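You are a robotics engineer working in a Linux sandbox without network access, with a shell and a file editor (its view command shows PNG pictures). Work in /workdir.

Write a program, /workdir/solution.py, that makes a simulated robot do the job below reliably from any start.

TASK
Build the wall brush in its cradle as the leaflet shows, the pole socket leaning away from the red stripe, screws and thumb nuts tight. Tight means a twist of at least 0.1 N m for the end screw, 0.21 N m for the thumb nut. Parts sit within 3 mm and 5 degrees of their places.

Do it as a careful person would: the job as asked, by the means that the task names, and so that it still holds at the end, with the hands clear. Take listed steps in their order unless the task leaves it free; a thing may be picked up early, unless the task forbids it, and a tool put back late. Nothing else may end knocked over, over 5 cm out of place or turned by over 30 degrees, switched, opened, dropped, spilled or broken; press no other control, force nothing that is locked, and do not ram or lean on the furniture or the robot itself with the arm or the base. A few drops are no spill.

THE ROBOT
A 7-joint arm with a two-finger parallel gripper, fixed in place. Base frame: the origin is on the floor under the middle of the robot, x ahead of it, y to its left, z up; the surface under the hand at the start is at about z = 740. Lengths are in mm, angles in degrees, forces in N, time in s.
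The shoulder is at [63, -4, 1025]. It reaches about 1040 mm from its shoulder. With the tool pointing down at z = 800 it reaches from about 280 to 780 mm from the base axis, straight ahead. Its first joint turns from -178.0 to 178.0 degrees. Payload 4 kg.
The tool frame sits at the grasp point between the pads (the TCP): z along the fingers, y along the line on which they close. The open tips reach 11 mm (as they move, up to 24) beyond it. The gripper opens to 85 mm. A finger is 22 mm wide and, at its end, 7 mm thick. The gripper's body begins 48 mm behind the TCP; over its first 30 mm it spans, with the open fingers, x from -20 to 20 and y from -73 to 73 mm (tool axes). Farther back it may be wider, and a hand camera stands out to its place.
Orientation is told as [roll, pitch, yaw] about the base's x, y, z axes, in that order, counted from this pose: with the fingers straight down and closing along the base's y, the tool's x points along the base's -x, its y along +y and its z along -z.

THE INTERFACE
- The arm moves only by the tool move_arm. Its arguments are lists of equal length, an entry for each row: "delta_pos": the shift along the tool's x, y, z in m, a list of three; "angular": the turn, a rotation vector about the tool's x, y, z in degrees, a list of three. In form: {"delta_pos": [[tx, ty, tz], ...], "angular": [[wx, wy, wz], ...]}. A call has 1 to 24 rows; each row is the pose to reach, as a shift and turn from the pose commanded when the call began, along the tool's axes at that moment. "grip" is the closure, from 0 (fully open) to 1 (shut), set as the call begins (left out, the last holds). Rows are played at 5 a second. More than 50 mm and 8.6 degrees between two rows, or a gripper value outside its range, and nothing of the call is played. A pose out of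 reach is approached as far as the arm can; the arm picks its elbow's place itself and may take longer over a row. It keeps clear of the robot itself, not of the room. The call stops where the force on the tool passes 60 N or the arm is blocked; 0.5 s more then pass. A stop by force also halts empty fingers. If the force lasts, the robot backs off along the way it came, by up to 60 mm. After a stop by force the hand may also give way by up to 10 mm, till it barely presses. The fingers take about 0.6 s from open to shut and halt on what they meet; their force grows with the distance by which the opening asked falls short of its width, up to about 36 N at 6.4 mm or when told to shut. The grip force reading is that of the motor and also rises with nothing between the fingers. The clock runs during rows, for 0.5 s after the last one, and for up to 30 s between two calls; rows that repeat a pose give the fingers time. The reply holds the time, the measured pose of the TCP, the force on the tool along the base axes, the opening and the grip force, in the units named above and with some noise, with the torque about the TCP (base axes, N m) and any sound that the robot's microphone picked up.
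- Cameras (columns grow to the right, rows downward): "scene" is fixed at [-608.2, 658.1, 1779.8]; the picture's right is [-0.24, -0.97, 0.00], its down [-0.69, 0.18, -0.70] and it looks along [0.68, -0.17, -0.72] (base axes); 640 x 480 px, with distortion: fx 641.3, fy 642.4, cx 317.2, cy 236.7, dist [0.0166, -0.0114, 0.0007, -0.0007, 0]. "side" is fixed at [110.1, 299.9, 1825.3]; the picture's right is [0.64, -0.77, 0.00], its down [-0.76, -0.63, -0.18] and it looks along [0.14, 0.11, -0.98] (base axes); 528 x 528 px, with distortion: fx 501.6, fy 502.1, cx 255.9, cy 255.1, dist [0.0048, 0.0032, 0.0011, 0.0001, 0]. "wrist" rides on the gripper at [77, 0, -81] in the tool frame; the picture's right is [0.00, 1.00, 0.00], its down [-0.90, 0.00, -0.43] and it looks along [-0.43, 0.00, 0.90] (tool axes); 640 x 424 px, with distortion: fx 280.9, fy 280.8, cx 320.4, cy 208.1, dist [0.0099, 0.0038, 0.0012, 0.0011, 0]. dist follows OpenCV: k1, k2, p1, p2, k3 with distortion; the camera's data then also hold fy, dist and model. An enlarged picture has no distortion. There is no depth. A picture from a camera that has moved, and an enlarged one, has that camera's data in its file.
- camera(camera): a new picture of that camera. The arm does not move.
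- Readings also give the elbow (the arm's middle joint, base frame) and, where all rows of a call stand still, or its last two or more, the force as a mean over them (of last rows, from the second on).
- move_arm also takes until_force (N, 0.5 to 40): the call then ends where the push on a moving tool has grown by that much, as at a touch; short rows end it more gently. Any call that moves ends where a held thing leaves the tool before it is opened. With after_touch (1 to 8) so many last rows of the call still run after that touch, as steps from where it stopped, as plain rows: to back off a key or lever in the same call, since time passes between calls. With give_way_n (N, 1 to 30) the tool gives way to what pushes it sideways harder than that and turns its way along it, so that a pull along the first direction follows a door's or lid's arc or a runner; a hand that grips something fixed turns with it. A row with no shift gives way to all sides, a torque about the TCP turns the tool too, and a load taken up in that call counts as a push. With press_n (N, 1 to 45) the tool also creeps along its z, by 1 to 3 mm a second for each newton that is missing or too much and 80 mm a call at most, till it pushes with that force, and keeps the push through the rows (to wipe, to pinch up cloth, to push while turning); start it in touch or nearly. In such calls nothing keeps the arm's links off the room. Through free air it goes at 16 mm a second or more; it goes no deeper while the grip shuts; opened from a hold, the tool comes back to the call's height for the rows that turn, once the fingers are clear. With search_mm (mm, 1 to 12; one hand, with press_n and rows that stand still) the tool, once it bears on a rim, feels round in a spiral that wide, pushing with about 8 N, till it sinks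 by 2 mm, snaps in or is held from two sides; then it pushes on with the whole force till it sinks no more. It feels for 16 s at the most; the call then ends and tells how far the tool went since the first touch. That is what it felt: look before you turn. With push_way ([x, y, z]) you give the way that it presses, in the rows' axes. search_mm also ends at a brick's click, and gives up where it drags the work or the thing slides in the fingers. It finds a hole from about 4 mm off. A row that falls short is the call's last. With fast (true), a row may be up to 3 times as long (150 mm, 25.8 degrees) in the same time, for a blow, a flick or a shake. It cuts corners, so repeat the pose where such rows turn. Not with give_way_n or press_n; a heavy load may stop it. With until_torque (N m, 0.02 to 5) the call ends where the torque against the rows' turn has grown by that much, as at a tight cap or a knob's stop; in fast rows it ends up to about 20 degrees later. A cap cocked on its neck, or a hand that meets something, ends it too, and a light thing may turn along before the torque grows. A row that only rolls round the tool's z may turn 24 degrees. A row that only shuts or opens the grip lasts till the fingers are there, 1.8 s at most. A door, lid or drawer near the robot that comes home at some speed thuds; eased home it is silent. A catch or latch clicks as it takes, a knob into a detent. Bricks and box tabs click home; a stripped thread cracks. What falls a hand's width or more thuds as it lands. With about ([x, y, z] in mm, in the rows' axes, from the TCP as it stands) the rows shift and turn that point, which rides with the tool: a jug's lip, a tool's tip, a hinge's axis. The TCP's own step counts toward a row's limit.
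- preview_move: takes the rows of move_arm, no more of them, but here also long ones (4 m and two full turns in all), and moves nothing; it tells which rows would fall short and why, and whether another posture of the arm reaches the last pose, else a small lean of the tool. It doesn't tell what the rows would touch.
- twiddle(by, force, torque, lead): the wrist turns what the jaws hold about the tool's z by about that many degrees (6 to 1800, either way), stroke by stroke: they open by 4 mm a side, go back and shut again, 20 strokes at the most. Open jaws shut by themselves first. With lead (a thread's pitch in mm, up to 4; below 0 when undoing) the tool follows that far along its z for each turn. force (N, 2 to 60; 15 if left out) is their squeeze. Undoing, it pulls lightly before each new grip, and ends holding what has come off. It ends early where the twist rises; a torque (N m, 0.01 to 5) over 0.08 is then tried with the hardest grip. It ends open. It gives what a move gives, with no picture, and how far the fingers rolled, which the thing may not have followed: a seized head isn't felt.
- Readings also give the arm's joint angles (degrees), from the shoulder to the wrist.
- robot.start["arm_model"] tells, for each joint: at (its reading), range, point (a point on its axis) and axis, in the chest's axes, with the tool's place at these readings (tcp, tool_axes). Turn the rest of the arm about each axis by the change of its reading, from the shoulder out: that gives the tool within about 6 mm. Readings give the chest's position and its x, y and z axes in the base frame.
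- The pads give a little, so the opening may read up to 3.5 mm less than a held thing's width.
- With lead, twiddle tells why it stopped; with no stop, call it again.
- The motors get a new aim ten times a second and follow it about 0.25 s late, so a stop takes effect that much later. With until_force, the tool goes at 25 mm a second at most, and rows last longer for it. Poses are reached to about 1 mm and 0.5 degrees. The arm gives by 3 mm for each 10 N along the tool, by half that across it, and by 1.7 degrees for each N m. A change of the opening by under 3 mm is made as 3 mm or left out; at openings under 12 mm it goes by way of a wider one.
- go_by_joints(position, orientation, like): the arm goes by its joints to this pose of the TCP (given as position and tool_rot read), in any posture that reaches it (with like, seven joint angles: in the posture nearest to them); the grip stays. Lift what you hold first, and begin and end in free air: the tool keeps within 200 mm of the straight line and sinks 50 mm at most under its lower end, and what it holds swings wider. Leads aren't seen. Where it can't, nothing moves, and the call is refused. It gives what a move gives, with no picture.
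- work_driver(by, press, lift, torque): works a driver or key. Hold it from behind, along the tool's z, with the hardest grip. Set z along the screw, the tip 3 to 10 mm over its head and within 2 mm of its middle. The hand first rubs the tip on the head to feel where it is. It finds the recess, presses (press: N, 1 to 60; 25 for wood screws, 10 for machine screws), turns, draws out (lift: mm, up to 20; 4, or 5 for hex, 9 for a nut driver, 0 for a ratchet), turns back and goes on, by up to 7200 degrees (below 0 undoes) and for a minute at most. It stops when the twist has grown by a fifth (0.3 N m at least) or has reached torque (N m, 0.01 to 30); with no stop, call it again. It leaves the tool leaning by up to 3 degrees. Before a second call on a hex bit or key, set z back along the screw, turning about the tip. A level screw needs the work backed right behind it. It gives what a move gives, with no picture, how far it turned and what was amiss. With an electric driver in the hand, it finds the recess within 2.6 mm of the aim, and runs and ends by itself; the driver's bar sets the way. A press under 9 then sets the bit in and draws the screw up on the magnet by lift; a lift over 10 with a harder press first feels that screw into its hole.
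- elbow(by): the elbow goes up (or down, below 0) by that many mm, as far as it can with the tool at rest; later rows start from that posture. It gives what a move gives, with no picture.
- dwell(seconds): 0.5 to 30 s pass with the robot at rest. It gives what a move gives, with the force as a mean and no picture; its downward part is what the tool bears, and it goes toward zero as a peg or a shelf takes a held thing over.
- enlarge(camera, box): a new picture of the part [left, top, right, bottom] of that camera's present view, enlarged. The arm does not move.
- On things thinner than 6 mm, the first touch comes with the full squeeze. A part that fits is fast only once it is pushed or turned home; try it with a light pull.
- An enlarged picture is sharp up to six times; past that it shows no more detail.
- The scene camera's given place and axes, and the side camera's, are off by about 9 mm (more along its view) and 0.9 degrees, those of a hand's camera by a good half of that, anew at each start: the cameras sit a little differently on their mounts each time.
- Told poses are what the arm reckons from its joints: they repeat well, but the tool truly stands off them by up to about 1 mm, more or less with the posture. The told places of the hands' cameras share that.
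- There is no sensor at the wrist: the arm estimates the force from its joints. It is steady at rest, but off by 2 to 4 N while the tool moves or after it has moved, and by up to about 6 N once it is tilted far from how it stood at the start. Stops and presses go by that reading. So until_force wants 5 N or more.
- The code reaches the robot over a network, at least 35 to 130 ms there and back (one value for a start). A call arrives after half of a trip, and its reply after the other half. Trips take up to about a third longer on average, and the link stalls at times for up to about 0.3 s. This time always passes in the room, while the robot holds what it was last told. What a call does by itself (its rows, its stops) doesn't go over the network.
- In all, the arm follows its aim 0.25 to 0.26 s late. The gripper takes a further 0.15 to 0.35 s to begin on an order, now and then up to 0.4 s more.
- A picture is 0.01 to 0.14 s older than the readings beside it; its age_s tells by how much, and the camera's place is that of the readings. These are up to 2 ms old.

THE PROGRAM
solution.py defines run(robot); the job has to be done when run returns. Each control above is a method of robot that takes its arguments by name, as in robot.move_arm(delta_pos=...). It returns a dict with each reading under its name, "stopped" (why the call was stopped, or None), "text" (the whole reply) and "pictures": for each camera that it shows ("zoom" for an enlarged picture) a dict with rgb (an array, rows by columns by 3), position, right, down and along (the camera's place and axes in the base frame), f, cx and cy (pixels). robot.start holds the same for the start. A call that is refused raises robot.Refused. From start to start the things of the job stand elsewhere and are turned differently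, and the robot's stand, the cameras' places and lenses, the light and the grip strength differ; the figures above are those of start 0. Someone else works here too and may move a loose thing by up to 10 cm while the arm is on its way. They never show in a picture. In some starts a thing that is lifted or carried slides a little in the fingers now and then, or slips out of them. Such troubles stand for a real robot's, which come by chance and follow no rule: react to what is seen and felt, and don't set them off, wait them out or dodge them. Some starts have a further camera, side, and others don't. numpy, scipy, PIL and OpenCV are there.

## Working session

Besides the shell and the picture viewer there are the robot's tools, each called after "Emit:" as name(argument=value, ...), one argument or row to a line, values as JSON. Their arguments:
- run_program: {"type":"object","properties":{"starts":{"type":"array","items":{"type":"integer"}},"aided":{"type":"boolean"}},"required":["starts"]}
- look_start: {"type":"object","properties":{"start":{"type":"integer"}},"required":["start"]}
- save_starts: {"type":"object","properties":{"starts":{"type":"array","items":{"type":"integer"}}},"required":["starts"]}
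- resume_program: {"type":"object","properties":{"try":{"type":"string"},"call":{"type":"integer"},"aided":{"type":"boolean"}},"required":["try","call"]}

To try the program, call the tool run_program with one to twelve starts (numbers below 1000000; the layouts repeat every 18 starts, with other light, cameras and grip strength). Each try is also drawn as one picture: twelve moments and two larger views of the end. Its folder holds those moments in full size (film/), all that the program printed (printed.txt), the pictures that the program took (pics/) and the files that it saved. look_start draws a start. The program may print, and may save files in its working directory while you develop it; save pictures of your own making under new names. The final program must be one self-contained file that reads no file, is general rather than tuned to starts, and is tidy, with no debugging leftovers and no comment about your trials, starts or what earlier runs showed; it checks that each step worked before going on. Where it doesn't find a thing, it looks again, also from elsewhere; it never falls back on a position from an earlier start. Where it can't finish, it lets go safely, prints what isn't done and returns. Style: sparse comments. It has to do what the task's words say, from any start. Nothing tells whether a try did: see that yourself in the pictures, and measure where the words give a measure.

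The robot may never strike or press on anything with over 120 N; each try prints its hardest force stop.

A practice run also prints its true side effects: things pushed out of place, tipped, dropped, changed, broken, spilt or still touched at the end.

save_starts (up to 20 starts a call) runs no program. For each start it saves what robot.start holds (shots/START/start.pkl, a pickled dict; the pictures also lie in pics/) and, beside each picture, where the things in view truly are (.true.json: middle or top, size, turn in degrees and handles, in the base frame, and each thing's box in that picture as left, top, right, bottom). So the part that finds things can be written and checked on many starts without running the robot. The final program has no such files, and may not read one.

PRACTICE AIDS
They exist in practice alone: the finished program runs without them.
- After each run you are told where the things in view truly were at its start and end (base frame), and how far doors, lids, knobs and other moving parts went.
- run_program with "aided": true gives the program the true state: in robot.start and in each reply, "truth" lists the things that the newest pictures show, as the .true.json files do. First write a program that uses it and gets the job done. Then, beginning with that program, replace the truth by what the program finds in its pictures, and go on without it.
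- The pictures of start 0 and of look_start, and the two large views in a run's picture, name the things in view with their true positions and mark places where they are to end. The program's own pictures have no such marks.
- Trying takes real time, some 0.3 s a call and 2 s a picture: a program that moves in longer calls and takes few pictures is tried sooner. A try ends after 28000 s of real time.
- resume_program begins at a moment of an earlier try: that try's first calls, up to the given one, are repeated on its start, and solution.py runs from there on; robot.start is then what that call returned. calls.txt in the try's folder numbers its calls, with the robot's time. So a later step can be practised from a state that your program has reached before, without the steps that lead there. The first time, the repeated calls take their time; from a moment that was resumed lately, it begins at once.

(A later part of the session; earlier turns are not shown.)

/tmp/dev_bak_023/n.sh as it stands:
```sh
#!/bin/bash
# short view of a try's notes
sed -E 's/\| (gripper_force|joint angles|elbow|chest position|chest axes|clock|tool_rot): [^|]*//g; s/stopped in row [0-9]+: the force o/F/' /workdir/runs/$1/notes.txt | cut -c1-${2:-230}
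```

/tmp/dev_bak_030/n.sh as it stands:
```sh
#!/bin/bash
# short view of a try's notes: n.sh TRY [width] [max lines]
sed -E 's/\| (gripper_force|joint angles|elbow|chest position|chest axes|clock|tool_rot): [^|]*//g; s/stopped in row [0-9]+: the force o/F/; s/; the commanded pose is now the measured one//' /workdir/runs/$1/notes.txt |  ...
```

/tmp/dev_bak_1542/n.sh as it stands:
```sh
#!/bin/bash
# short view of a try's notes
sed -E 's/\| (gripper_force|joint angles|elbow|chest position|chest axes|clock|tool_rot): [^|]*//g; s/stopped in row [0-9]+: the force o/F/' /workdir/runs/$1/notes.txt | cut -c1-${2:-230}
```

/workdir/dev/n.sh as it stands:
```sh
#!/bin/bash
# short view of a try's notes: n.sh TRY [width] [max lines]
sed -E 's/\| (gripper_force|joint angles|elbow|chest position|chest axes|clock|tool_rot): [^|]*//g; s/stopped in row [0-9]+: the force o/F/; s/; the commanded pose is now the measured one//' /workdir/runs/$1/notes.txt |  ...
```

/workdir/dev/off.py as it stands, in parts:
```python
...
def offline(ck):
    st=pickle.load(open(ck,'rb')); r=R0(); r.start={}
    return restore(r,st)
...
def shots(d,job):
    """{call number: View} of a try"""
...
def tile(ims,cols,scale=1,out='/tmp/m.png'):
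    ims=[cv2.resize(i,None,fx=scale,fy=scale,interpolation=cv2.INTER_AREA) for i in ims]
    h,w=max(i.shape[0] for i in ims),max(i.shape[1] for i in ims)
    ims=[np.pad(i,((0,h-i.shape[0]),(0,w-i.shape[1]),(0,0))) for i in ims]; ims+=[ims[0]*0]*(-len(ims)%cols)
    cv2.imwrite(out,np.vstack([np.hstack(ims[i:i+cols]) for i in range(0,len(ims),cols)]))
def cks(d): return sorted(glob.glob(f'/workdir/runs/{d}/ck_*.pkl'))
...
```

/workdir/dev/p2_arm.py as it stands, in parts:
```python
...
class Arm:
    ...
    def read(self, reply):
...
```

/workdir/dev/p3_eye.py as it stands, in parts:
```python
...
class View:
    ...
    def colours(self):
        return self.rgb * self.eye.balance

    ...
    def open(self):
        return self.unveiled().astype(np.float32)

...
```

Emit:
resume_program(
  try="028_start54",
  call=285,
  aided=true,
)

```text
start 54: the program ran to its end; ended at 923 s after 271 calls; force stops 0; side effects: none; picture: runs/031_start54/film.png
truly, at the start (base frame, mm): brush frame middle [269.0, 416.0, 756.0], turned -97.0 degrees; vinyl bristle block middle [109.0, 766.0, 764.0], turned -71.0 degrees; concrete bristle block middle [152.0, 620.0, 764.0], turned 30.0 degrees; grout bristle block middle [74.0, 546.0, 764.0], turned -140.0 degrees; concrete bristle block middle [70.0, 640.0, 764.0], turned -22.0 degrees; vinyl bristle block middle [269.0, 762.0, 764.0], turned -131.0 degrees; brush back middle [448.0, 543.0, 758.0], turned -29.0 degrees; pole socket middle [657.0, 241.0, 788.0], turned 66.0 degrees; end screw middle [378.0, 308.0, 744.0], turned 86.0 degrees; thumb nut middle [424.0, 222.0, 749.0], turned -158.0 degrees; end screw middle [504.0, 199.0, 744.0], turned -138.0 degrees; thumb nut middle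 [402.0, 162.0, 749.0], turned 50.0 degrees
truly, at the end (base frame, mm): brush frame middle [328.0, 471.0, 786.0], turned -45.0 degrees; brush back middle [328.0, 470.0, 810.0], turned -45.0 degrees; pole socket middle [657.0, 241.0, 788.0], turned 66.0 degrees; end screw middle [233.0, 567.0, 798.0], turned 128.0 degrees; thumb nut middle [424.0, 222.0, 749.0], turned -158.0 degrees; end screw middle [424.0, 374.0, 798.0], turned 107.0 degrees; thumb nut middle [402.0, 162.0, 749.0], turned 50.0 degrees; cross screwdriver middle [556.0, 121.0, 841.0], turned 51.0 degrees; tool block middle [557.0, 123.0, 775.0], turned 51.0 degrees; screw block middle [481.0, 269.0, 749.0], turned -45.0 degrees
Not done: the socket
```

```bash
cd /workdir; dev/n.sh 031_start54 130
```

```text
285 plan screwdriver (0, 16, array([  0.,   0., 154.,   0.,   0.,   0.]))
289 sight tool block 0.96 [ 0.9 -0.2 -0.   0.   0.  -0. ] [true [-0.  -0.1  0.1] y0 t0]
290 standing 0.56 [-3.2 -0.1  3.3 -0.2  0.7  0. ] [true [ 0.4  0.4 -3.2] y-0 t1]
293 pick screwdriver 26.90 23.80 [ 0.6 -1.8  1.1] [-0.4 -0.2  0.2 -0.1  0.2  0. ]
306 bit 0.71 [ 0.4 -0.2 -0.  -0.  -0.   0.2] tip [ -0.6  -0.2 154.1] [true [-2.2 -0.6 -0.1] y-0 t1]
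308 bit 0.70 [ 0.  -0.   0.   0.  -0.   0.1] tip [ -0.6  -0.2 154.1] [true [-1.9 -0.3  0.5] y0 t1]
309 head 0.81 [-0.5  1.3  0.   0.   0.   0. ]
314 step 90.00 [-0.2 -0.5 -3.4] 5.10 [ 0.4 -1.2  6.4] -0.07
315 step 90.00 [-0.8  0.2 -3.3] 4.85 [ 0.1 -3.3  5.1] 0.03
316 step 90.00 [-0.2  0.6 -3.4] 4.60 [-0.2 -1.1  6.7] 0.08
321 bit 0.67 [ 0.1  0.   0.  -0.   0.   0.7] tip [ -0.7  -0.2 154.1] [true [-1.1 -0.9 -0.1] y-0 t1]
322 head 0.82 [0.1 0.1 0.  0.  0.  0. ]
327 step 90.00 [-0.  -0.8 -3.4] 4.35 [ 0.  -2.8  5. ] 0.01
328 step 90.00 [-1.1 -0.2 -3.4] 4.10 [-0.1 -2.1  6. ] -0.18
329 step 90.00 [-0.2  0.5 -3.4] 3.85 [ 0.5 -1.4  6. ] -0.01
334 bit 0.64 [0.  0.1 0.  0.  0.  0.8] tip [ -0.8  -0.1 154.1] [true [-1.6 -1.1  0.4] y-0 t1]
335 head 0.82 [ 0.1 -0.3  0.   0.   0.   0. ]
339 step 90.00 [-0.5 -0.4 -3.4] 3.60 [ 1.3 -2.5  4.6] -0.16
340 step 90.00 [-1.   0.  -3.5] 3.35 [-0.4 -1.8  5.2] -0.18
341 step 90.00 [-0.6  0.7 -3.5] 3.10 [ 1.  -0.3  7.1] -0.03
346 bit 0.64 [ 0.1 -0.   0.   0.   0.   0.7] tip [ -0.8  -0.1 154.1] [true [-1.6 -0.8  0.7] y0 t1]
347 head 0.81 [-0.1  0.2  0.   0.   0.   0. ]
351 step 90.00 [-0.5 -0.9 -3.2] 2.85 [-0.6 -1.5  6.6] 0.07
352 step 90.00 [-0.9 -0.  -3.5] 2.60 [-1.1 -0.7  6.8] -0.12
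353 step 90.00 [-0.1  0.6 -3.5] 2.35 [-0.3 -2.4  6.4] -0.05
358 bit 0.64 [ 0.1  0.  -0.   0.   0.   1.1] tip [ -0.9  -0.1 154.1] [true [-1.6 -0.7  0.2] y0 t1]
359 head 0.82 [0.4 0.2 0.  0.  0.  0. ]
364 step 90.00 [-0.9 -0.2 -3.2] 2.10 [-0.7 -1.2  7.4] 0.01
365 step 90.00 [-1.3  0.4 -3.4] 1.85 [-0.2 -2.6  5.5] 0.04
366 step 22.50 [-1.1  0.1 -3.1] 1.60 [-0.7 -1.5  6.9] -0.10
367 step 22.50 [-1.   0.3 -3.1] 1.54 [ 1.1 -0.5  4.8] 0.01
368 step 22.50 [-0.7  0.7 -3.3] 1.47 [ 1.1 -1.1  5.7] 0.04
369 step 22.50 [-0.7  0.4 -3.4] 1.41 [ 0.9 -1.3  5.9] -0.12
374 bit 0.66 [ 0.1 -0.   0.   0.  -0.   0. ] tip [ -1.   -0.2 154.1] [true [-1.3 -0.6  0.2] y0 t1]
375 head 0.82 [-0.3 -0.8  0.   0.   0.   0. ]
381 step 22.50 [ 0.1  0.2 -2.9] 1.35 [ 0.6 -1.9  6.9] 0.02
382 step 22.50 [-0.2  0.1 -3.1] 1.29 [ 1.5 -1.9  5.2] 0.02
383 step 22.50 [-0.2 -0.4 -3.1] 1.22 [ 0.5 -2.9  5.8] -0.03
384 step 22.50 [-0.5 -0.6 -3.1] 1.16 [ 0.  -2.2  6.2] -0.12
385 step 22.50 [-0.7 -0.4 -3.1] 1.10 [ 0.2 -3.   6.6] 0.09
386 step 22.50 [-0.7 -0.1 -3.1] 1.04 [ 0.1 -2.5  4.7] -0.09
387 step 22.50 [-1.  -0.1 -3.3] 0.97 [-0.4 -0.9  6.1] 0.01
388 step 22.50 [-1.4  0.1 -3. ] 0.91 [ 0.8 -0.5  5.8] 0.05
389 step 22.50 [-1.3  0.2 -3. ] 0.85 [-0.5 -3.6  5.1] 0.08
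390 step 22.50 [-0.7  0.5 -3.2] 0.79 [ 1.4 -1.9  4.9] -0.03
391 step 22.50 [-0.7  0.6 -3.2] 0.72 [ 0.5 -0.3  7.5] -0.04
392 step 22.50 [-0.7  0.6 -3.2] 0.66 [ 0.1 -0.2  4.1] -0.06
397 bit 0.65 [ 0.1  0.   0.   0.  -0.   0.3] tip [ -1.1  -0.1 154.1] [true [-1.3 -1.1  0.2] y0 t1]
398 head 0.82 [-0.1 -0.1  0.   0.   0.   0. ]
403 step 22.50 [-0.2 -0.  -3. ] 0.60 [ 1.5 -1.7  8.6] 0.03
404 step 22.50 [-0.4 -0.6 -3.2] 0.54 [ 0.9 -2.3  6.3] -0.26
405 step 22.50 [-0.6 -0.6 -3.3] 0.47 [-2.  -2.1  6.2] -0.08
406 step 22.50 [-0.8 -0.6 -3.3] 0.41 [ 0.5 -1.3  3.9] 0.09
407 step 22.50 [-0.8 -0.4 -2.9] 0.35 [-1.1 -2.4  5.5] 0.12
408 step 22.50 [-0.7 -0.3 -3.2] 0.29 [-0.4 -1.8  7.7] -0.14
409 step 22.50 [-1.  -0.1 -3.2] 0.22 [-0.3 -3.9  6.1] 0.04
410 step 22.50 [-0.9  0.2 -3.3] 0.16 [ 0.1 -1.3  6.8] 0.04
411 step 22.50 [-0.8 -0.2 -3.3] 0.10 [-0.8 -1.8  6.3] -0.07
412 step 22.50 [-0.9  0.2 -3.1] 0.04 [ 0.2 -2.   5.1] -0.04
413 step 22.50 [-0.1  0.8 -3.3] 0.00 [-0.3 -0.3  6.4] 0.46
414 step 12.00 [ 0.3  0.7 -3.2] 0.00 [ 1.4 -0.5  5.5] 0.53
417 == done tightening the screw at -136 mm 683.00 7
422 bit 0.69 [ 0.8 -0.1  0.  -0.   0.   2.1] tip [ -1.9  -0.2 154.8] [true [-2.1 -0.2  1.3] y0 t2]
424 bit 0.68 [-0.1  0.1  0.  -0.  -0.   0.3] tip [ -1.8  -0.1 154.8] [true [-2.2 -0.2  1.3] y0 t2]
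425 head 0.84 [-1.1 -1.3  0.   0.   0.   0. ]
432 step 90.00 [-0.8 -0.2 -4.1] 5.10 [ 0.1 -0.9  5.9] 0.03
433 step 90.00 [-1.1  0.6 -4.2] 4.85 [-1.5 -1.6  5. ] -0.08
434 step 90.00 [-0.4  0.2 -4.1] 4.60 [-0.6 -2.1  6.6] -0.05
439 bit 0.66 [ 0.8 -0.   0.  -0.   0.   0.7] tip [ -2.6  -0.2 154.8] [true [-2.7 -0.3  1.1] y-0 t1]
440 head 0.84 [-0.3 -0.1  0.   0.   0.   0. ]
444 step 90.00 [-0.9 -0.4 -4.1] 4.35 [ 0.6 -1.7  6.3] 0.01
445 step 90.00 [-1.4  0.4 -4.2] 4.10 [0.3 0.5 5.8] -0.08
446 step 90.00 [-0.5  0.9 -4.3] 3.85 [0.4 0.9 6.8] -0.05
451 bit 0.71 [ 0.1 -0.1  0.  -0.  -0.   0.5] tip [ -2.6  -0.3 154.8] [true [-1.7 -0.9  0.9] y0 t2]
452 head 0.84 [-0.4 -0.2  0.   0.   0.   0. ]
457 step 90.00 [-0.2 -0.4 -4. ] 3.60 [ 0.8 -2.7  5.7] 0.06
458 step 90.00 [-0.8  0.4 -4.2] 3.35 [-1.5 -3.1  5.1] -0.05
459 step 90.00 [-0.1  0.4 -4.2] 3.10 [ 0.1 -3.2  7.5] 0.07
464 bit 0.74 [ 0.1  0.1  0.   0.   0.  -0.4] tip [ -2.7  -0.2 154.8] [true [-1.6 -0.6  1.1] y0 t2]
465 head 0.85 [0.4 0.4 0.  0.  0.  0. ]
469 step 90.00 [-0.6 -0.8 -4.1] 2.85 [-0.3 -2.5  8.4] -0.10
470 step 90.00 [-0.9  0.  -4.1] 2.60 [-0.5 -2.3  6.5] -0.03
471 step 90.00 [-0.4  0.4 -4. ] 2.35 [0.1 0.2 5.4] -0.11
476 bit 0.72 [ 0.2  0.1  0.  -0.  -0.   0.7] tip [ -2.9  -0.1 154.8] [true [-2.4 -0.6  1.1] y-0 t2]
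477 head 0.85 [-0.   0.1  0.   0.   0.   0. ]
481 step 90.00 [-0.8 -0.5 -4. ] 2.10 [ 0.3 -1.7  6.2] -0.10
482 step 90.00 [-1.4  0.1 -3.9] 1.85 [-0.7 -2.1  5.5] -0.04
483 step 90.00 [-0.8  0.5 -4.1] 1.60 [-1.2 -1.5  6. ] -0.06
488 bit 0.67 [ 0.  -0.1  0.  -0.  -0.   0.1] tip [ -2.9  -0.1 154.8] [true [-2.2 -0.7  1.4] y0 t2]
489 head 0.85 [-0.  -0.5  0.   0.   0.   0. ]
495 step 22.50 [ 0.4 -0.2 -3.8] 1.35 [-0.5 -1.3  4.5] 0.00
496 step 22.50 [ 0.  -0.4 -3.8] 1.29 [ 0.1 -1.4  4.7] 0.11
497 step 22.50 [-0.3 -0.5 -3.7] 1.23 [ 1.  -2.5  6.3] 0.12
498 step 22.50 [-0.6 -0.6 -3.5] 1.16 [ 1.1 -1.2  5. ] -0.09
499 step 22.50 [-1.  -0.5 -3.9] 1.10 [ 0.1 -3.3  8.3] 0.00
500 step 22.50 [-1.1 -0.  -3.8] 1.04 [-0.6 -1.2  5.7] -0.06
501 step 22.50 [-1.   0.1 -3.8] 0.98 [-0.9 -1.4  5.9] -0.08
502 step 22.50 [-1.2  0.3 -4. ] 0.91 [-0.5 -2.1  7.3] 0.05
503 step 22.50 [-0.8  0.5 -3.8] 0.85 [-0.9 -0.8  7.5] 0.19
504 step 22.50 [-0.9  1.  -4. ] 0.79 [ 0.2 -0.8  8.8] 0.01
505 step 22.50 [-0.5  0.8 -3.9] 0.73 [-1.2 -2.   5. ] -0.05
506 step 22.50 [-0.3  0.7 -4. ] 0.66 [-0.3 -1.3  5.9] -0.05
511 bit 0.69 [ 0.4  0.   0.   0.  -0.  -0.2] tip [ -3.3  -0.1 154.8] [true [-1.9 -0.3  0.8] y0 t2]
512 head 0.85 [0. 1. 0. 0. 0. 0.]
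516 step 22.50 [ 0.6 -0.1 -3.7] 0.60 [ 0.  -0.3  6.3] -0.02
517 step 22.50 [ 0.2 -0.6 -3.8] 0.54 [ 0.6 -0.3  6.1] -0.04
518 step 22.50 [-0.3 -0.5 -3.7] 0.48 [-0.9 -1.3  6.5] -0.01
519 step 22.50 [-0.7 -0.5 -3.6] 0.41 [ 0.1 -1.   5.5] 0.01
520 step 22.50 [-0.5 -0.3 -3.8] 0.35 [ 0.2 -2.4  6.1] 0.05
521 step 22.50 [-1.1 -0.2 -3.7] 0.29 [-1.1 -1.9  7. ] -0.09
522 step 22.50 [-1.2  0.2 -3.5] 0.23 [-1.1 -2.8  5.3] -0.03
523 step 22.50 [-1.4  0.6 -3.6] 0.16 [-0.5 -1.3  7.7] 0.03
524 step 22.50 [-1.3  0.8 -3.7] 0.10 [-2.   0.6  4.3] 0.07
525 step 22.50 [-0.7  0.9 -3.7] 0.04 [-0.9 -2.4  6.9] 0.23
526 step 22.50 [-0.4  1.3 -3.8] 0.00 [-1.1 -0.2  6.2] 0.28
527 step 12.00 [-0.1  1.  -3.8] 0.00 [-0.1 -1.6  4.9] 0.37
530 == done tightening the screw at 136 mm 877.20 12
536 sight tool block 0.98 [-0.  0. -0.  0.  0.  0.] [true [-0.  -0.1  0.1] y0 t0]
541 bit 0.56 [-0.3  0.1 -0.  -0.  -0.  -0.2] tip [ -3.   -0.  153.7] [true [-0.8 -1.5  0.4] y0 t1]
552 lower screwdriver None [ 0.  -0.2  4.8] [ 0.4  0.2 -0.2 -0.  -0.2 -0.1]
555 sight tool block 0.95 [-0.1 -0.3 -0.   0.  -0.   0. ] [true [-0.2  0.1  0.1] y0 t0]
556 standing 0.52 [-2.9 -0.4  3.5 -0.2  0.4  0. ] [true [ 0.2 -0.1 -3.4] y-0 t1]
556 == done putting the screwdriver back 923.10 13
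556 END ['the socket', 'the thumb nut at -54 mm']
```

```bash
cd /workdir; for d in runs/01[0-9]_* runs/02[0-3]_*; do [ -f $d/notes.txt ] && grep -H -E "left the tool|slipped" $d/notes.txt | grep -E "TROUBLE" | head -3 | cut -c6-130; done; for d in runs/023_*; do echo "$d: $(grep -c TROUBLE $d/notes.txt) $(tail -1 $d/notes.txt | cut -c1-80)"; done; for d in runs/023_* runs/020_*; do grep -H TROUBLE $d/notes.txt | head -4 | cut -c6-150; done
```

```text
010_start0/notes.txt:82 TROUBLE the white block at -96 it slipped from the fingers
020_start25/notes.txt:268 TROUBLE the screw at -136 it slipped from the fingers
023_start41/notes.txt:42 TROUBLE the frame it slipped from the fingers 
023_start41/notes.txt:97 TROUBLE the black block at -48 mm it slipped from the fingers 
023_start41/notes.txt:215 TROUBLE the white block at 96 mm it slipped from the fingers 
023_start48/notes.txt:177 TROUBLE the back it slipped from the fingers 
023_start49/notes.txt:167 TROUBLE the black block at 48 mm it slipped from the fingers 
023_start51/notes.txt:203 TROUBLE the back it slipped from the fingers 
023_start61/notes.txt:237 TROUBLE the screw at -136 mm it slipped from the fingers 
runs/023_start37: 0 561 END []
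runs/023_start38: 0 510 END []
runs/023_start39: 1 610 END []
runs/023_start41: 10 390 END ['the screw at 136 mm', 'tightening the screw at -136 mm']
runs/023_start42: 2 651 END []
runs/023_start45: 10 128 END ['the frame', 'the white block at -96 mm']
runs/023_start48: 1 538 END []
runs/023_start49: 13 2345 END ['tightening the screw at 136 mm', 'putting the screwdriver back']
runs/023_start51: 1 599 END []
runs/023_start52: 1 640 END []
runs/023_start54: 7 379 END ['the screw at 136 mm', 'tightening the screw at -136 mm']
runs/023_start61: 2 583 END []
023_start39/notes.txt:329 TROUBLE tightening the screw at 136 mm the screw did not come tight 
023_start41/notes.txt:42 TROUBLE the frame it slipped from the fingers 
023_start41/notes.txt:97 TROUBLE the black block at -48 mm it slipped from the fingers 
023_start41/notes.txt:215 TROUBLE the white block at 96 mm it slipped from the fingers 
023_start41/notes.txt:304 TROUBLE the screw at -136 mm it slipped from the fingers 
023_start42/notes.txt:90 TROUBLE the black block at -48 mm the fingers met something at the black block 
023_start42/notes.txt:386 TROUBLE tightening the screw at 136 mm the screw did not come tight 
023_start45/notes.txt:70 TROUBLE the frame the frame did not go home 
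023_start45/notes.txt:77 TROUBLE recovering the hand met something on its way 
023_start45/notes.txt:79 TROUBLE recovering the hand met something on its way 
023_start45/notes.txt:81 TROUBLE recovering the hand met something on its way 
023_start48/notes.txt:177 TROUBLE the back it slipped from the fingers 
023_start49/notes.txt:167 TROUBLE the black block at 48 mm it slipped from the fingers 
023_start49/notes.txt:189 TROUBLE the black block at 48 mm the bristles missed the window 
023_start49/notes.txt:214 TROUBLE the black block at 48 mm the bristles missed the window 
023_start49/notes.txt:439 TROUBLE tightening the screw at 136 mm the screwdriver is not seen in the fingers 
023_start51/notes.txt:203 TROUBLE the back it slipped from the fingers 
023_start52/notes.txt:304 TROUBLE tightening the screw at -136 mm the screw did not come tight 
023_start54/notes.txt:5 TROUBLE finding the cradle the arm did not get to its goal 
023_start54/notes.txt:285 TROUBLE the screw at 136 mm the screw does not stand in its hole 
023_start54/notes.txt:364 TROUBLE the screw at 136 mm the screw cannot be reached 
023_start54/notes.txt:367 TROUBLE the screw at 136 mm the screw cannot be reached 
023_start61/notes.txt:237 TROUBLE the screw at -136 mm it slipped from the fingers 
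023_start61/notes.txt:382 TROUBLE the socket the fingers did not close on the socket 
020_start19/notes.txt:361 TROUBLE the thumb nut at -54 move_arm was refused: row 1 steps farther than a row can; nothing moved
020_start19/notes.txt:394 TROUBLE the thumb nut at -54 the thumb nut did not go home
020_start19/notes.txt:431 TROUBLE the thumb nut at -54 the thumb nut did not go home
020_start19/notes.txt:468 TROUBLE the thumb nut at -54 the thumb nut did not go home
020_start20/notes.txt:340 TROUBLE the thumb nut at -54 move_arm was refused: row 1 steps farther than a row can; nothing moved
020_start20/notes.txt:368 TROUBLE the thumb nut at -54 the thumb nut did not go home
020_start20/notes.txt:405 TROUBLE the thumb nut at -54 the thumb nut did not go home
020_start20/notes.txt:440 TROUBLE the thumb nut at -54 the thumb nut did not go home
020_start21/notes.txt:195 TROUBLE the back the back cannot be reached
020_start21/notes.txt:196 TROUBLE the back the back cannot be reached
020_start21/notes.txt:197 TROUBLE the back the back cannot be reached
020_start21/notes.txt:198 TROUBLE the back the back cannot be reached
020_start23/notes.txt:199 TROUBLE the back the back cannot be reached
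020_start23/notes.txt:200 TROUBLE the back the back cannot be reached
020_start23/notes.txt:201 TROUBLE the back the back cannot be reached
020_start23/notes.txt:202 TROUBLE the back the back cannot be reached
020_start24/notes.txt:379 TROUBLE the thumb nut at -54 move_arm was refused: row 1 steps farther than a row can; nothing moved
020_start24/notes.txt:417 TROUBLE the thumb nut at -54 the thumb nut did not go home
020_start24/notes.txt:455 TROUBLE the thumb nut at -54 the thumb nut did not go home
020_start24/notes.txt:495 TROUBLE the thumb nut at -54 the thumb nut did not go home
020_start25/notes.txt:131 TROUBLE the yellow block at 0 the bristles missed the window
020_start25/notes.txt:268 TROUBLE the screw at -136 it slipped from the fingers
020_start25/notes.txt:363 TROUBLE tightening the screw at -136 the screw did not come tight
020_start25/notes.txt:393 TROUBLE tightening the screw at -136 the screw did not come tight
020_start26/notes.txt:480 TROUBLE the thumb nut at 54 move_arm was refused: row 1 steps farther than a row can; nothing moved
020_start26/notes.txt:537 TROUBLE the thumb nut at 54 no thumb nut was found
020_start26/notes.txt:588 TROUBLE the thumb nut at 54 no thumb nut was found
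020_start26/notes.txt:638 TROUBLE the thumb nut at 54 no thumb nut was found
020_start27/notes.txt:342 TROUBLE tightening the screw at -136 the screw did not come tight
020_start27/notes.txt:378 TROUBLE tightening the screw at -136 the screw did not come tight
020_start27/notes.txt:413 TROUBLE tightening the screw at -136 the screw did not come tight
020_start27/notes.txt:450 TROUBLE tightening the screw at -136 the screw did not come tight
```

```bash
cd /workdir; for x in 023_start41:42 023_start41:97 023_start41:215 023_start41:304 023_start48:177 023_start49:167 023_start51:203 023_start61:237 020_start25:268; do d=${x%:*}; n=${x#*:}; echo "== $x"; awk -v n=$n '$1>=n-1 && $1<=n' runs/$d/moves.txt | cut -c1-150; awk -v n=$n '$1>=n-6 && $1<=n+14' runs/$d/notes.txt | grep -E "sound|recognise|sight|pick|hold |outline" | cut -c1-170 | head -6; done
```

```text
== 023_start41:42
42 move_arm 14 [ 13.1 -35.8 -78.9] [  3.8   1.2 -64.3] -> [366.2, 430.1, 858.6] [6.2, -5.2, 174.3] F[2.0, -0.5, 1.0] M[-0.08, 0.3, -0.02] w26.0 q[54.6
36 sight frame 0.95 [ 0.3 -0.1 -0.3 -0.1  0.3  0. ] [true [ 0.4 -1.2  0.4] y-0 t12]
39 pick frame 50.00 40.80 [ 1.3  0.3 -0.1] [-0.3  0.4  0.2  0.3 -0.1  0.2]
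41 hold frame 0.99 [ 0.2  1.   0.4 -0.1 -0.1  0.3] 0.99 [ 0.2  0.9  0.4 -0.5 -0.1  0.2] [true [ 1.3  0.4 -0.2] y-0 t11]
45 recognise [(0.92, 0, array([362., 440.])), (0.64, 0, array([410., 434.])), (0.54, 0, array([379., 439.])), (0.54, 0, array([342., 443.]))]
48 sight frame 0.99 [ 0.6  0.   0.7 -0.5  0.   0. ] [true [ 1.1 -1.2  0.7] y0 t1]
51 pick frame 50.00 41.40 [1.  0.1 1.5] [ 0.1 -0.5 -0.  -0.  -0.1 -0. ]
== 023_start41:97
96 move_arm 5 [0. 0. 0.] [0. 0. 0.] -> [522.3, 659.5, 803.9] [-0.1, 20.0, -104.1] F[0.6, -0.7, 1.6] M[-0.01, 0.02, 0.15] w46.1 q[48.3, 72.7, -16.4, 29
97 move_arm 4 [  4.8  -0.  -13.2] [0. 0. 0.] -> [522.4, 659.6, 817.5] [-0.1, 20.0, -104.1] F[1.5, 0.6, -0.6] M[-0.09, 0.06, 0.13] w34.9 q[48.4, 72.0, 
93 sight black block 0.76 [ 1.3 -0.   0.  -0.  -0.   0. ] [true [ 0.1 -0.1 -0. ] y-1 t0]
96 pick black block 46.10 40.40 [ 0.6 -0.7  1.6] [ 0.7  0.1 -0.2  0.1 -0.  -0. ]
100 recognise [(0.83, 0, array([522., 663.])), (0.65, 3, array([517., 671.])), (0.6, 1, array([524., 662.])), (0.56, 2, array([525., 665.]))]
102 recognise [(0.94, 0, array([522., 662.])), (0.64, 1, array([524., 664.])), (0.61, 3, array([513., 661.])), (0.6, 2, array([520., 662.]))]
105 sight black block 0.00 [0. 0. 0. 0. 0. 0.] [true [ 37.6 -43.1   0. ] y-2 t0]
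107 recognise [(1.01, 0, array([560., 620.])), (0.72, 3, array([571., 611.])), (0.69, 1, array([566., 604.])), (0.6, 2, array([565., 618.]))]
== 023_start41:215
215 move_arm 14 [-277.4   14.8  -90.5] [-0.1 -0.   8.1] -> [148.1, 602.6, 908.8] [0.3, 0.0, -32.9] F[1.2, -0.7, -0.5] M[0.14, 0.06, 0.2] w1.5 q[74.8, 
212 pick white block 36.00 40.80 [ 0.8 -0.2  0.3] [ 0.2 -0.3 -0.4 -0.2 -0.3 -0.3]
214 hold white block 0.92 [ 0.1  0.5  0.  -0.5 -0.   0.4] 1.00 [ 0.1 -0.5  0.  -1.7  0.1  0.1] [true [-0.7  0.1  0. ] y-0 t1]
215 sound heard: thud
219 recognise [(1.0, 0, array([113., 623.])), (0.76, 3, array([113., 621.])), (0.66, 1, array([116., 628.])), (0.63, 2, array([111., 625.]))]
222 recognise [(1.0, 0, array([114., 623.])), (0.92, 3, array([109., 628.])), (0.71, 1, array([115., 623.])), (0.64, 2, array([118., 620.]))]
228 sight white block 1.00 [ 0.6  0.2 -0.   0.   0.  -0. ] [true [-0.1 -0.3 -0. ] y0 t0]
== 023_start41:304
304 move_arm 14 [  -1.8 -252.4  -38.4] [ 0.1  0.  68.5] -> [332.8, 398.5, 817.7] [-0.2, 0.2, 166.1] F[1.8, -0.3, -1.9] M[-0.04, 0.04, 0.02] w0.0 q[67.
298 sight screw 0.51 [0.8 0.6 0.  0.  0.  2.3] [true [ 0.9 -0.5 -1.3] y115 t82]
301 pick screw 10.80 40.30 [-0.5 -0.7  0.6] [ 0.1  0.   0.1  0.  -0.1  0.1]
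303 outline 0.55 [ 2.8  1.3  0.  -0.  -0.  -1.9] [true [ 1.  -0.3 -1.2] y114 t81]
307 recognise []
309 recognise []
313 sight screw 0.79 [ 1.  -0.9  0.  -0.  -0.  -6. ] [true [ 0.2 -1.9 -1.3] y180 t82]
== 023_start48:177
176 move_arm 14 [ 192.  -111.5  -92.5] [ -0.5  -9.1 -58.2] -> [254.8, 528.6, 889.0] [-8.5, -0.3, 13.6] F[-0.8, 1.3, 0.5] M[-0.1, -0.03, -0.02] w51.1 q
177 move_arm 6 [17.  26.1 97. ] [ 0.5 -0.6 -6. ] -> [237.6, 536.0, 788.9] [-9.2, 0.1, 19.6] F[0.1, 1.6, 2.2] M[-0.23, 0.07, 0.13] w40.0 q[67.4, 55.8, 
173 pick back 51.10 32.90 [-0.9  0.3  4.7] [ 0.3 -0.1 -0.4  0.1  0.   0.2]
175 hold back 1.00 [-0.   1.4 -0.1 -0.  -0.   0.4] 1.00 [-0.   1.3 -0.2 -0.5 -0.   0.4] [true [ 0.8 -1.5  0.5] y-0 t0]
180 recognise [(0.92, 0, array([241., 530.])), (0.76, 0, array([225., 524.])), (0.7, 0, array([196., 514.])), (0.64, 0, array([166., 505.]))]
184 sight back 1.00 [ 0.   0.5 -0.   0.  -0.  -0.1] [true [ 0.5 -0.6  0.5] y0 t0]
191 pick back 50.00 32.50 [-1.1  0.3 -0.4] [-0.4 -0.5 -0.1  0.1  0.1  0.1]
== 023_start49:167
167 move_arm 14 [ -72.4 -265.   -90.8] [-0.2  0.2 53.5] -> [206.5, 491.9, 908.8] [0.0, 0.0, 25.7] F[-0.7, -0.1, -0.3] M[-0.12, -0.01, 0.13] w0.0 q[63.
164 pick black block 36.00 21.80 [ 0.1  0.2 -0.3] [ 0.4  0.  -0.6  0.3 -0.2  0.2]
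166 hold black block 0.78 [ 0.1  0.9  0.7 -0.1 -0.4 -0.8] 0.81 [-1.9  1.4  2.3  0.6  0.8 -0.3] [true [-1.  -2.1 -1. ] y0 t0]
167 sound heard: thud
170 recognise [(0.89, 0, array([171., 514.])), (0.71, 3, array([169., 515.])), (0.69, 1, array([174., 510.])), (0.58, 2, array([173., 515.]))]
172 recognise [(1.0, 0, array([171., 514.])), (0.91, 3, array([169., 513.])), (0.64, 1, array([175., 516.])), (0.6, 2, array([172., 513.]))]
176 sight black block 0.78 [ 0.3  0.1  0.  -0.  -0.  -0.5] [true [-1.6 -1.1 -0. ] y1 t0]
== 023_start51:203
203 move_arm 14 [ 23.4  63.1 -95.6] [  4.8  -7.  -58.8] -> [546.3, 512.1, 876.7] [2.3, 9.8, 157.3] F[-0.5, 0.2, -1.7] M[-0.02, -0.24, -0.01] w24.3 q[5
200 pick back 49.90 28.70 [ 0.9 -0.4  0.5] [ 0.2  0.6 -0.2 -0.2 -0.2 -0.1]
202 hold back 1.00 [ 0.   1.   0.3 -0.  -0.  -0.1] 1.00 [ 0.   1.   0.5 -0.5  0.1 -0.1] [true [-0.1 -0.8  1.1] y0 t0]
203 sound heard: thud
206 recognise [(0.95, 0, array([553., 511.])), (0.79, 0, array([591., 483.])), (0.79, 0, array([567., 501.])), (0.73, 0, array([615., 465.]))]
209 sight back 1.00 [ 0.   0.1 -0.  -0.  -0.   0. ] [true [0.3 1.3 0.5] y0 t0]
212 pick back 49.90 29.00 [1.7 0.7 1.6] [ 0.2 -0.  -0.4 -0.   0.1  0. ]
== 023_start61:237
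237 move_arm 14 [  3.2  40.6 -96.6] [ 19.4  -4.5 -58.5] -> [319.7, 495.0, 871.0] [-18.6, -19.8, -147.9] F[-0.2, 1.1, 1.6] M[-0.14, -0.14, 0.11] w0.0 q
231 sight screw 0.89 [-2.   0.2  0.   0.   0.   2. ] [true [-0.4  0.8 -1.3] y117 t82]
234 pick screw 10.90 38.70 [0.6 0.7 0.9] [-0.2 -0.4  0.2  0.1  0.1  0. ]
236 outline 0.79 [-1.9  0.9  0.2 -0.   0.8  2.5] [true [-0.6  1.1 -0.8] y121 t81]
237 sound heard: thud
240 recognise [(0.5, 0, array([351., 514.]))]
243 sight screw 0.94 [-0.1  0.3  0.   0.   0.  -0.1] [true [-0.6  0.7 -1.3] y97 t82]
== 020_start25:268
268 move_arm 14 [  4.5  53.2 -96.6] [-12.5  52.   28.1] -> [304.8, 504.1, 870.5] [4.3, -12.7, 176.5] F[0.5, 2.0, -1.2] M[-0.27, 0.14, 0.09] w0.0 q[63.
265 pick screw 10.80 33.60 [1.2 0.7 1.1] [ 0.2  0.   0.4  0.1 -0.1 -0.4]
267 outline screw 0.82 [-0.1  1.1  0.1  0.   0.2  4.1] [true [ 1.2  1.8 -1.2] y117 t81]
274 sight screw 0.81 [0.2 0.7 0.  0.  0.  0. ] [true [ 1.3  1.1 -1.3] y89 t82]
277 pick screw 10.80 34.20 [0.5 1.3 0.1] [-0.2 -0.2 -0.1  0.2 -0.  -0.2]
279 outline screw 0.74 [-0.7  1.3 -0.1  0.   0.5  2.1] [true [ 1.5  1.1 -0.9] y88 t82]
```

```bash
cd /workdir; dev/n.sh 023_start41 150 | sed -n '/^298 /,$p' | head -50; cat > /tmp/s1.py <<'E'
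exec(open('/workdir/dev/off.py').read())
d='023_start41'; job=offline(cks(d)[-1]); S=shots(d,job)
print([n for n in S.files if n>300])
tile([np.clip(S[n].colours[...,::-1],0,255).astype(np.uint8) for n in (307,309)],2)
E
python3 /tmp/s1.py
```

```text
298 sight screw 0.51 [0.8 0.6 0.  0.  0.  2.3] [true [ 0.9 -0.5 -1.3] y115 t82]
301 pick screw 10.80 40.30 [-0.5 -0.7  0.6] [ 0.1  0.   0.1  0.  -0.1  0.1]
303 outline 0.55 [ 2.8  1.3  0.  -0.  -0.  -1.9] [true [ 1.  -0.3 -1.2] y114 t81]
304 stopped stopped in row 11: the held thing left the tool
304 TROUBLE the screw at -136 mm it slipped from the fingers 
307 recognise []
309 recognise []
309 == done recovery 528.60 55
309 plan screw (18, 16, array([ 15.5,  -0. ,  26.9,  25.1,  -0. , 178.2]))
313 sight screw 0.79 [ 1.  -0.9  0.  -0.  -0.  -6. ] [true [ 0.2 -1.9 -1.3] y180 t82]
316 pick screw 10.80 40.80 [-0.4  0.2  1.3] [-0.  -0.3  0.2 -0.3 -0.   0.3]
318 outline 0.79 [-0.9 -1.   0.3 -0.   2.2  0.3] [true [-0.4 -1.1 -0.8] y130 t83]
324 outline 0.83 [-0.5 -0.1 -0.1  0.  -0.2 -1. ] [true [ 0.9 -0.3  2. ] y177 t2]
327 lower screw Fn [1.  3.5 0.1] [ 4.9  0.7  0.3  0.  -0.4 -0.4]
328 stopped stopped in row 2: it sank and bears again, or is held from two sides
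328 feel clock: 571.9 | position: [353.4, 570.3, 825.2] | the tool went since the first touch: [-2.2, -4.2, -10.6] | stopped in row 2: it sank and bea
331 head 0.76 [ 0.2 -1.9 -0.1  0.   0.   0. ]
331 == done the screw at -136 mm 575.60 58
349 chart tool block [0.77, 0.25, 0.21, 0.18] [true [-0.3 -1.5  0. ] y-0 t0]
349 chart fallen screwdriver [0.46, 0.17, 0.15] [true [-10.6 -29.8  87.3] y0 t1]
349 chart socket [0.85, 0.48, 0.46, 0.26] [true [-0.2 -1.   0.3] y-0 t0]
349 chart frame rest [0.83, 0.45, 0.43, 0.36] 
349 chart screw block [0.89, 0.49, 0.47, 0.16] [true [ 0.2 -1.2  0. ] y-0 t0]
349 chart thumb nut [0.84, 0.83, 0.19, 0.16, 0.09] [true [ 0.6 -1.   0.5] y-0 t0] [true [ 0.2 -0.9  0.5] y0 t0]
349 chart screw [0.27, 0.2, 0.2, 0.19] [true [-390.7  247.9    7.7] y87 t0]
349 plan screw None
354 sight screw 0.00 [ 3.1  3.9 -0.   0.   0.  18.5] [true [-391.5  252.9    7.7] y68 t0]
357 recognise []
359 recognise [(0.31, 0, array([902.,  50.]))]
359 plan screw None
362 sight screw 0.24 [  -1.8   -2.     0.    -0.    -0.  -162.8] [true [-548.8  314.6    7.7] y-73 t0]
364 recognise [(0.3, 0, array([904.,  48.])), (0.3, 0, array([1004.,  147.])), (0.16, 0, array([1049.,  129.]))]
364 plan screw None
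366 sight screw 0.21 [  -0.5   -2.5    0.    -0.    -0.  -163.6] [true [-549.6  316.8    7.7] y-61 t0]
368 recognise [(0.3, 0, array([904.,  48.])), (0.3, 0, array([1004.,  148.])), (0.18, 0, array([1050.,  129.]))]
368 plan screw None
370 sight screw 0.21 [  -0.6   -1.5    0.    -0.    -0.  -167.4] [true [-549.8  317.3    7.7] y-57 t0]
372 recognise [(0.3, 0, array([1004.,  151.])), (0.3, 0, array([904.,  48.])), (0.17, 0, array([1052.,  131.]))]
372 plan screw None
372 TROUBLE the screw at 136 mm the screw cannot be reached 
375 recognise [(0.3, 0, array([1000.,  158.])), (0.3, 0, array([1105.,  250.])), (0.21, 0, array([1134.,  214.]))]
375 == done recovery 674.60 97
375 plan screw None
375 TROUBLE the screw at 136 mm the screw cannot be reached 
378 recognise [(0.3, 0, array([1105.,  250.])), (0.3, 0, array([1005.,  150.])), (0.2, 0, array([1132.,  213.]))]
378 == done recovery 678.00 98
378 plan screw None
378 TROUBLE the screw at 136 mm the screw cannot be reached 
381 recognise [(0.3, 0, array([1105.,  251.]))]
381 == done recovery 682.10 98
[303, 307, 309, 313, 318, 324, 331, 337, 339, 341, 343, 345, 347, 349, 354, 357, 359, 362, 364, 366, 368, 370, 372, 375, 378, 381, 384, 387, 390]
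```

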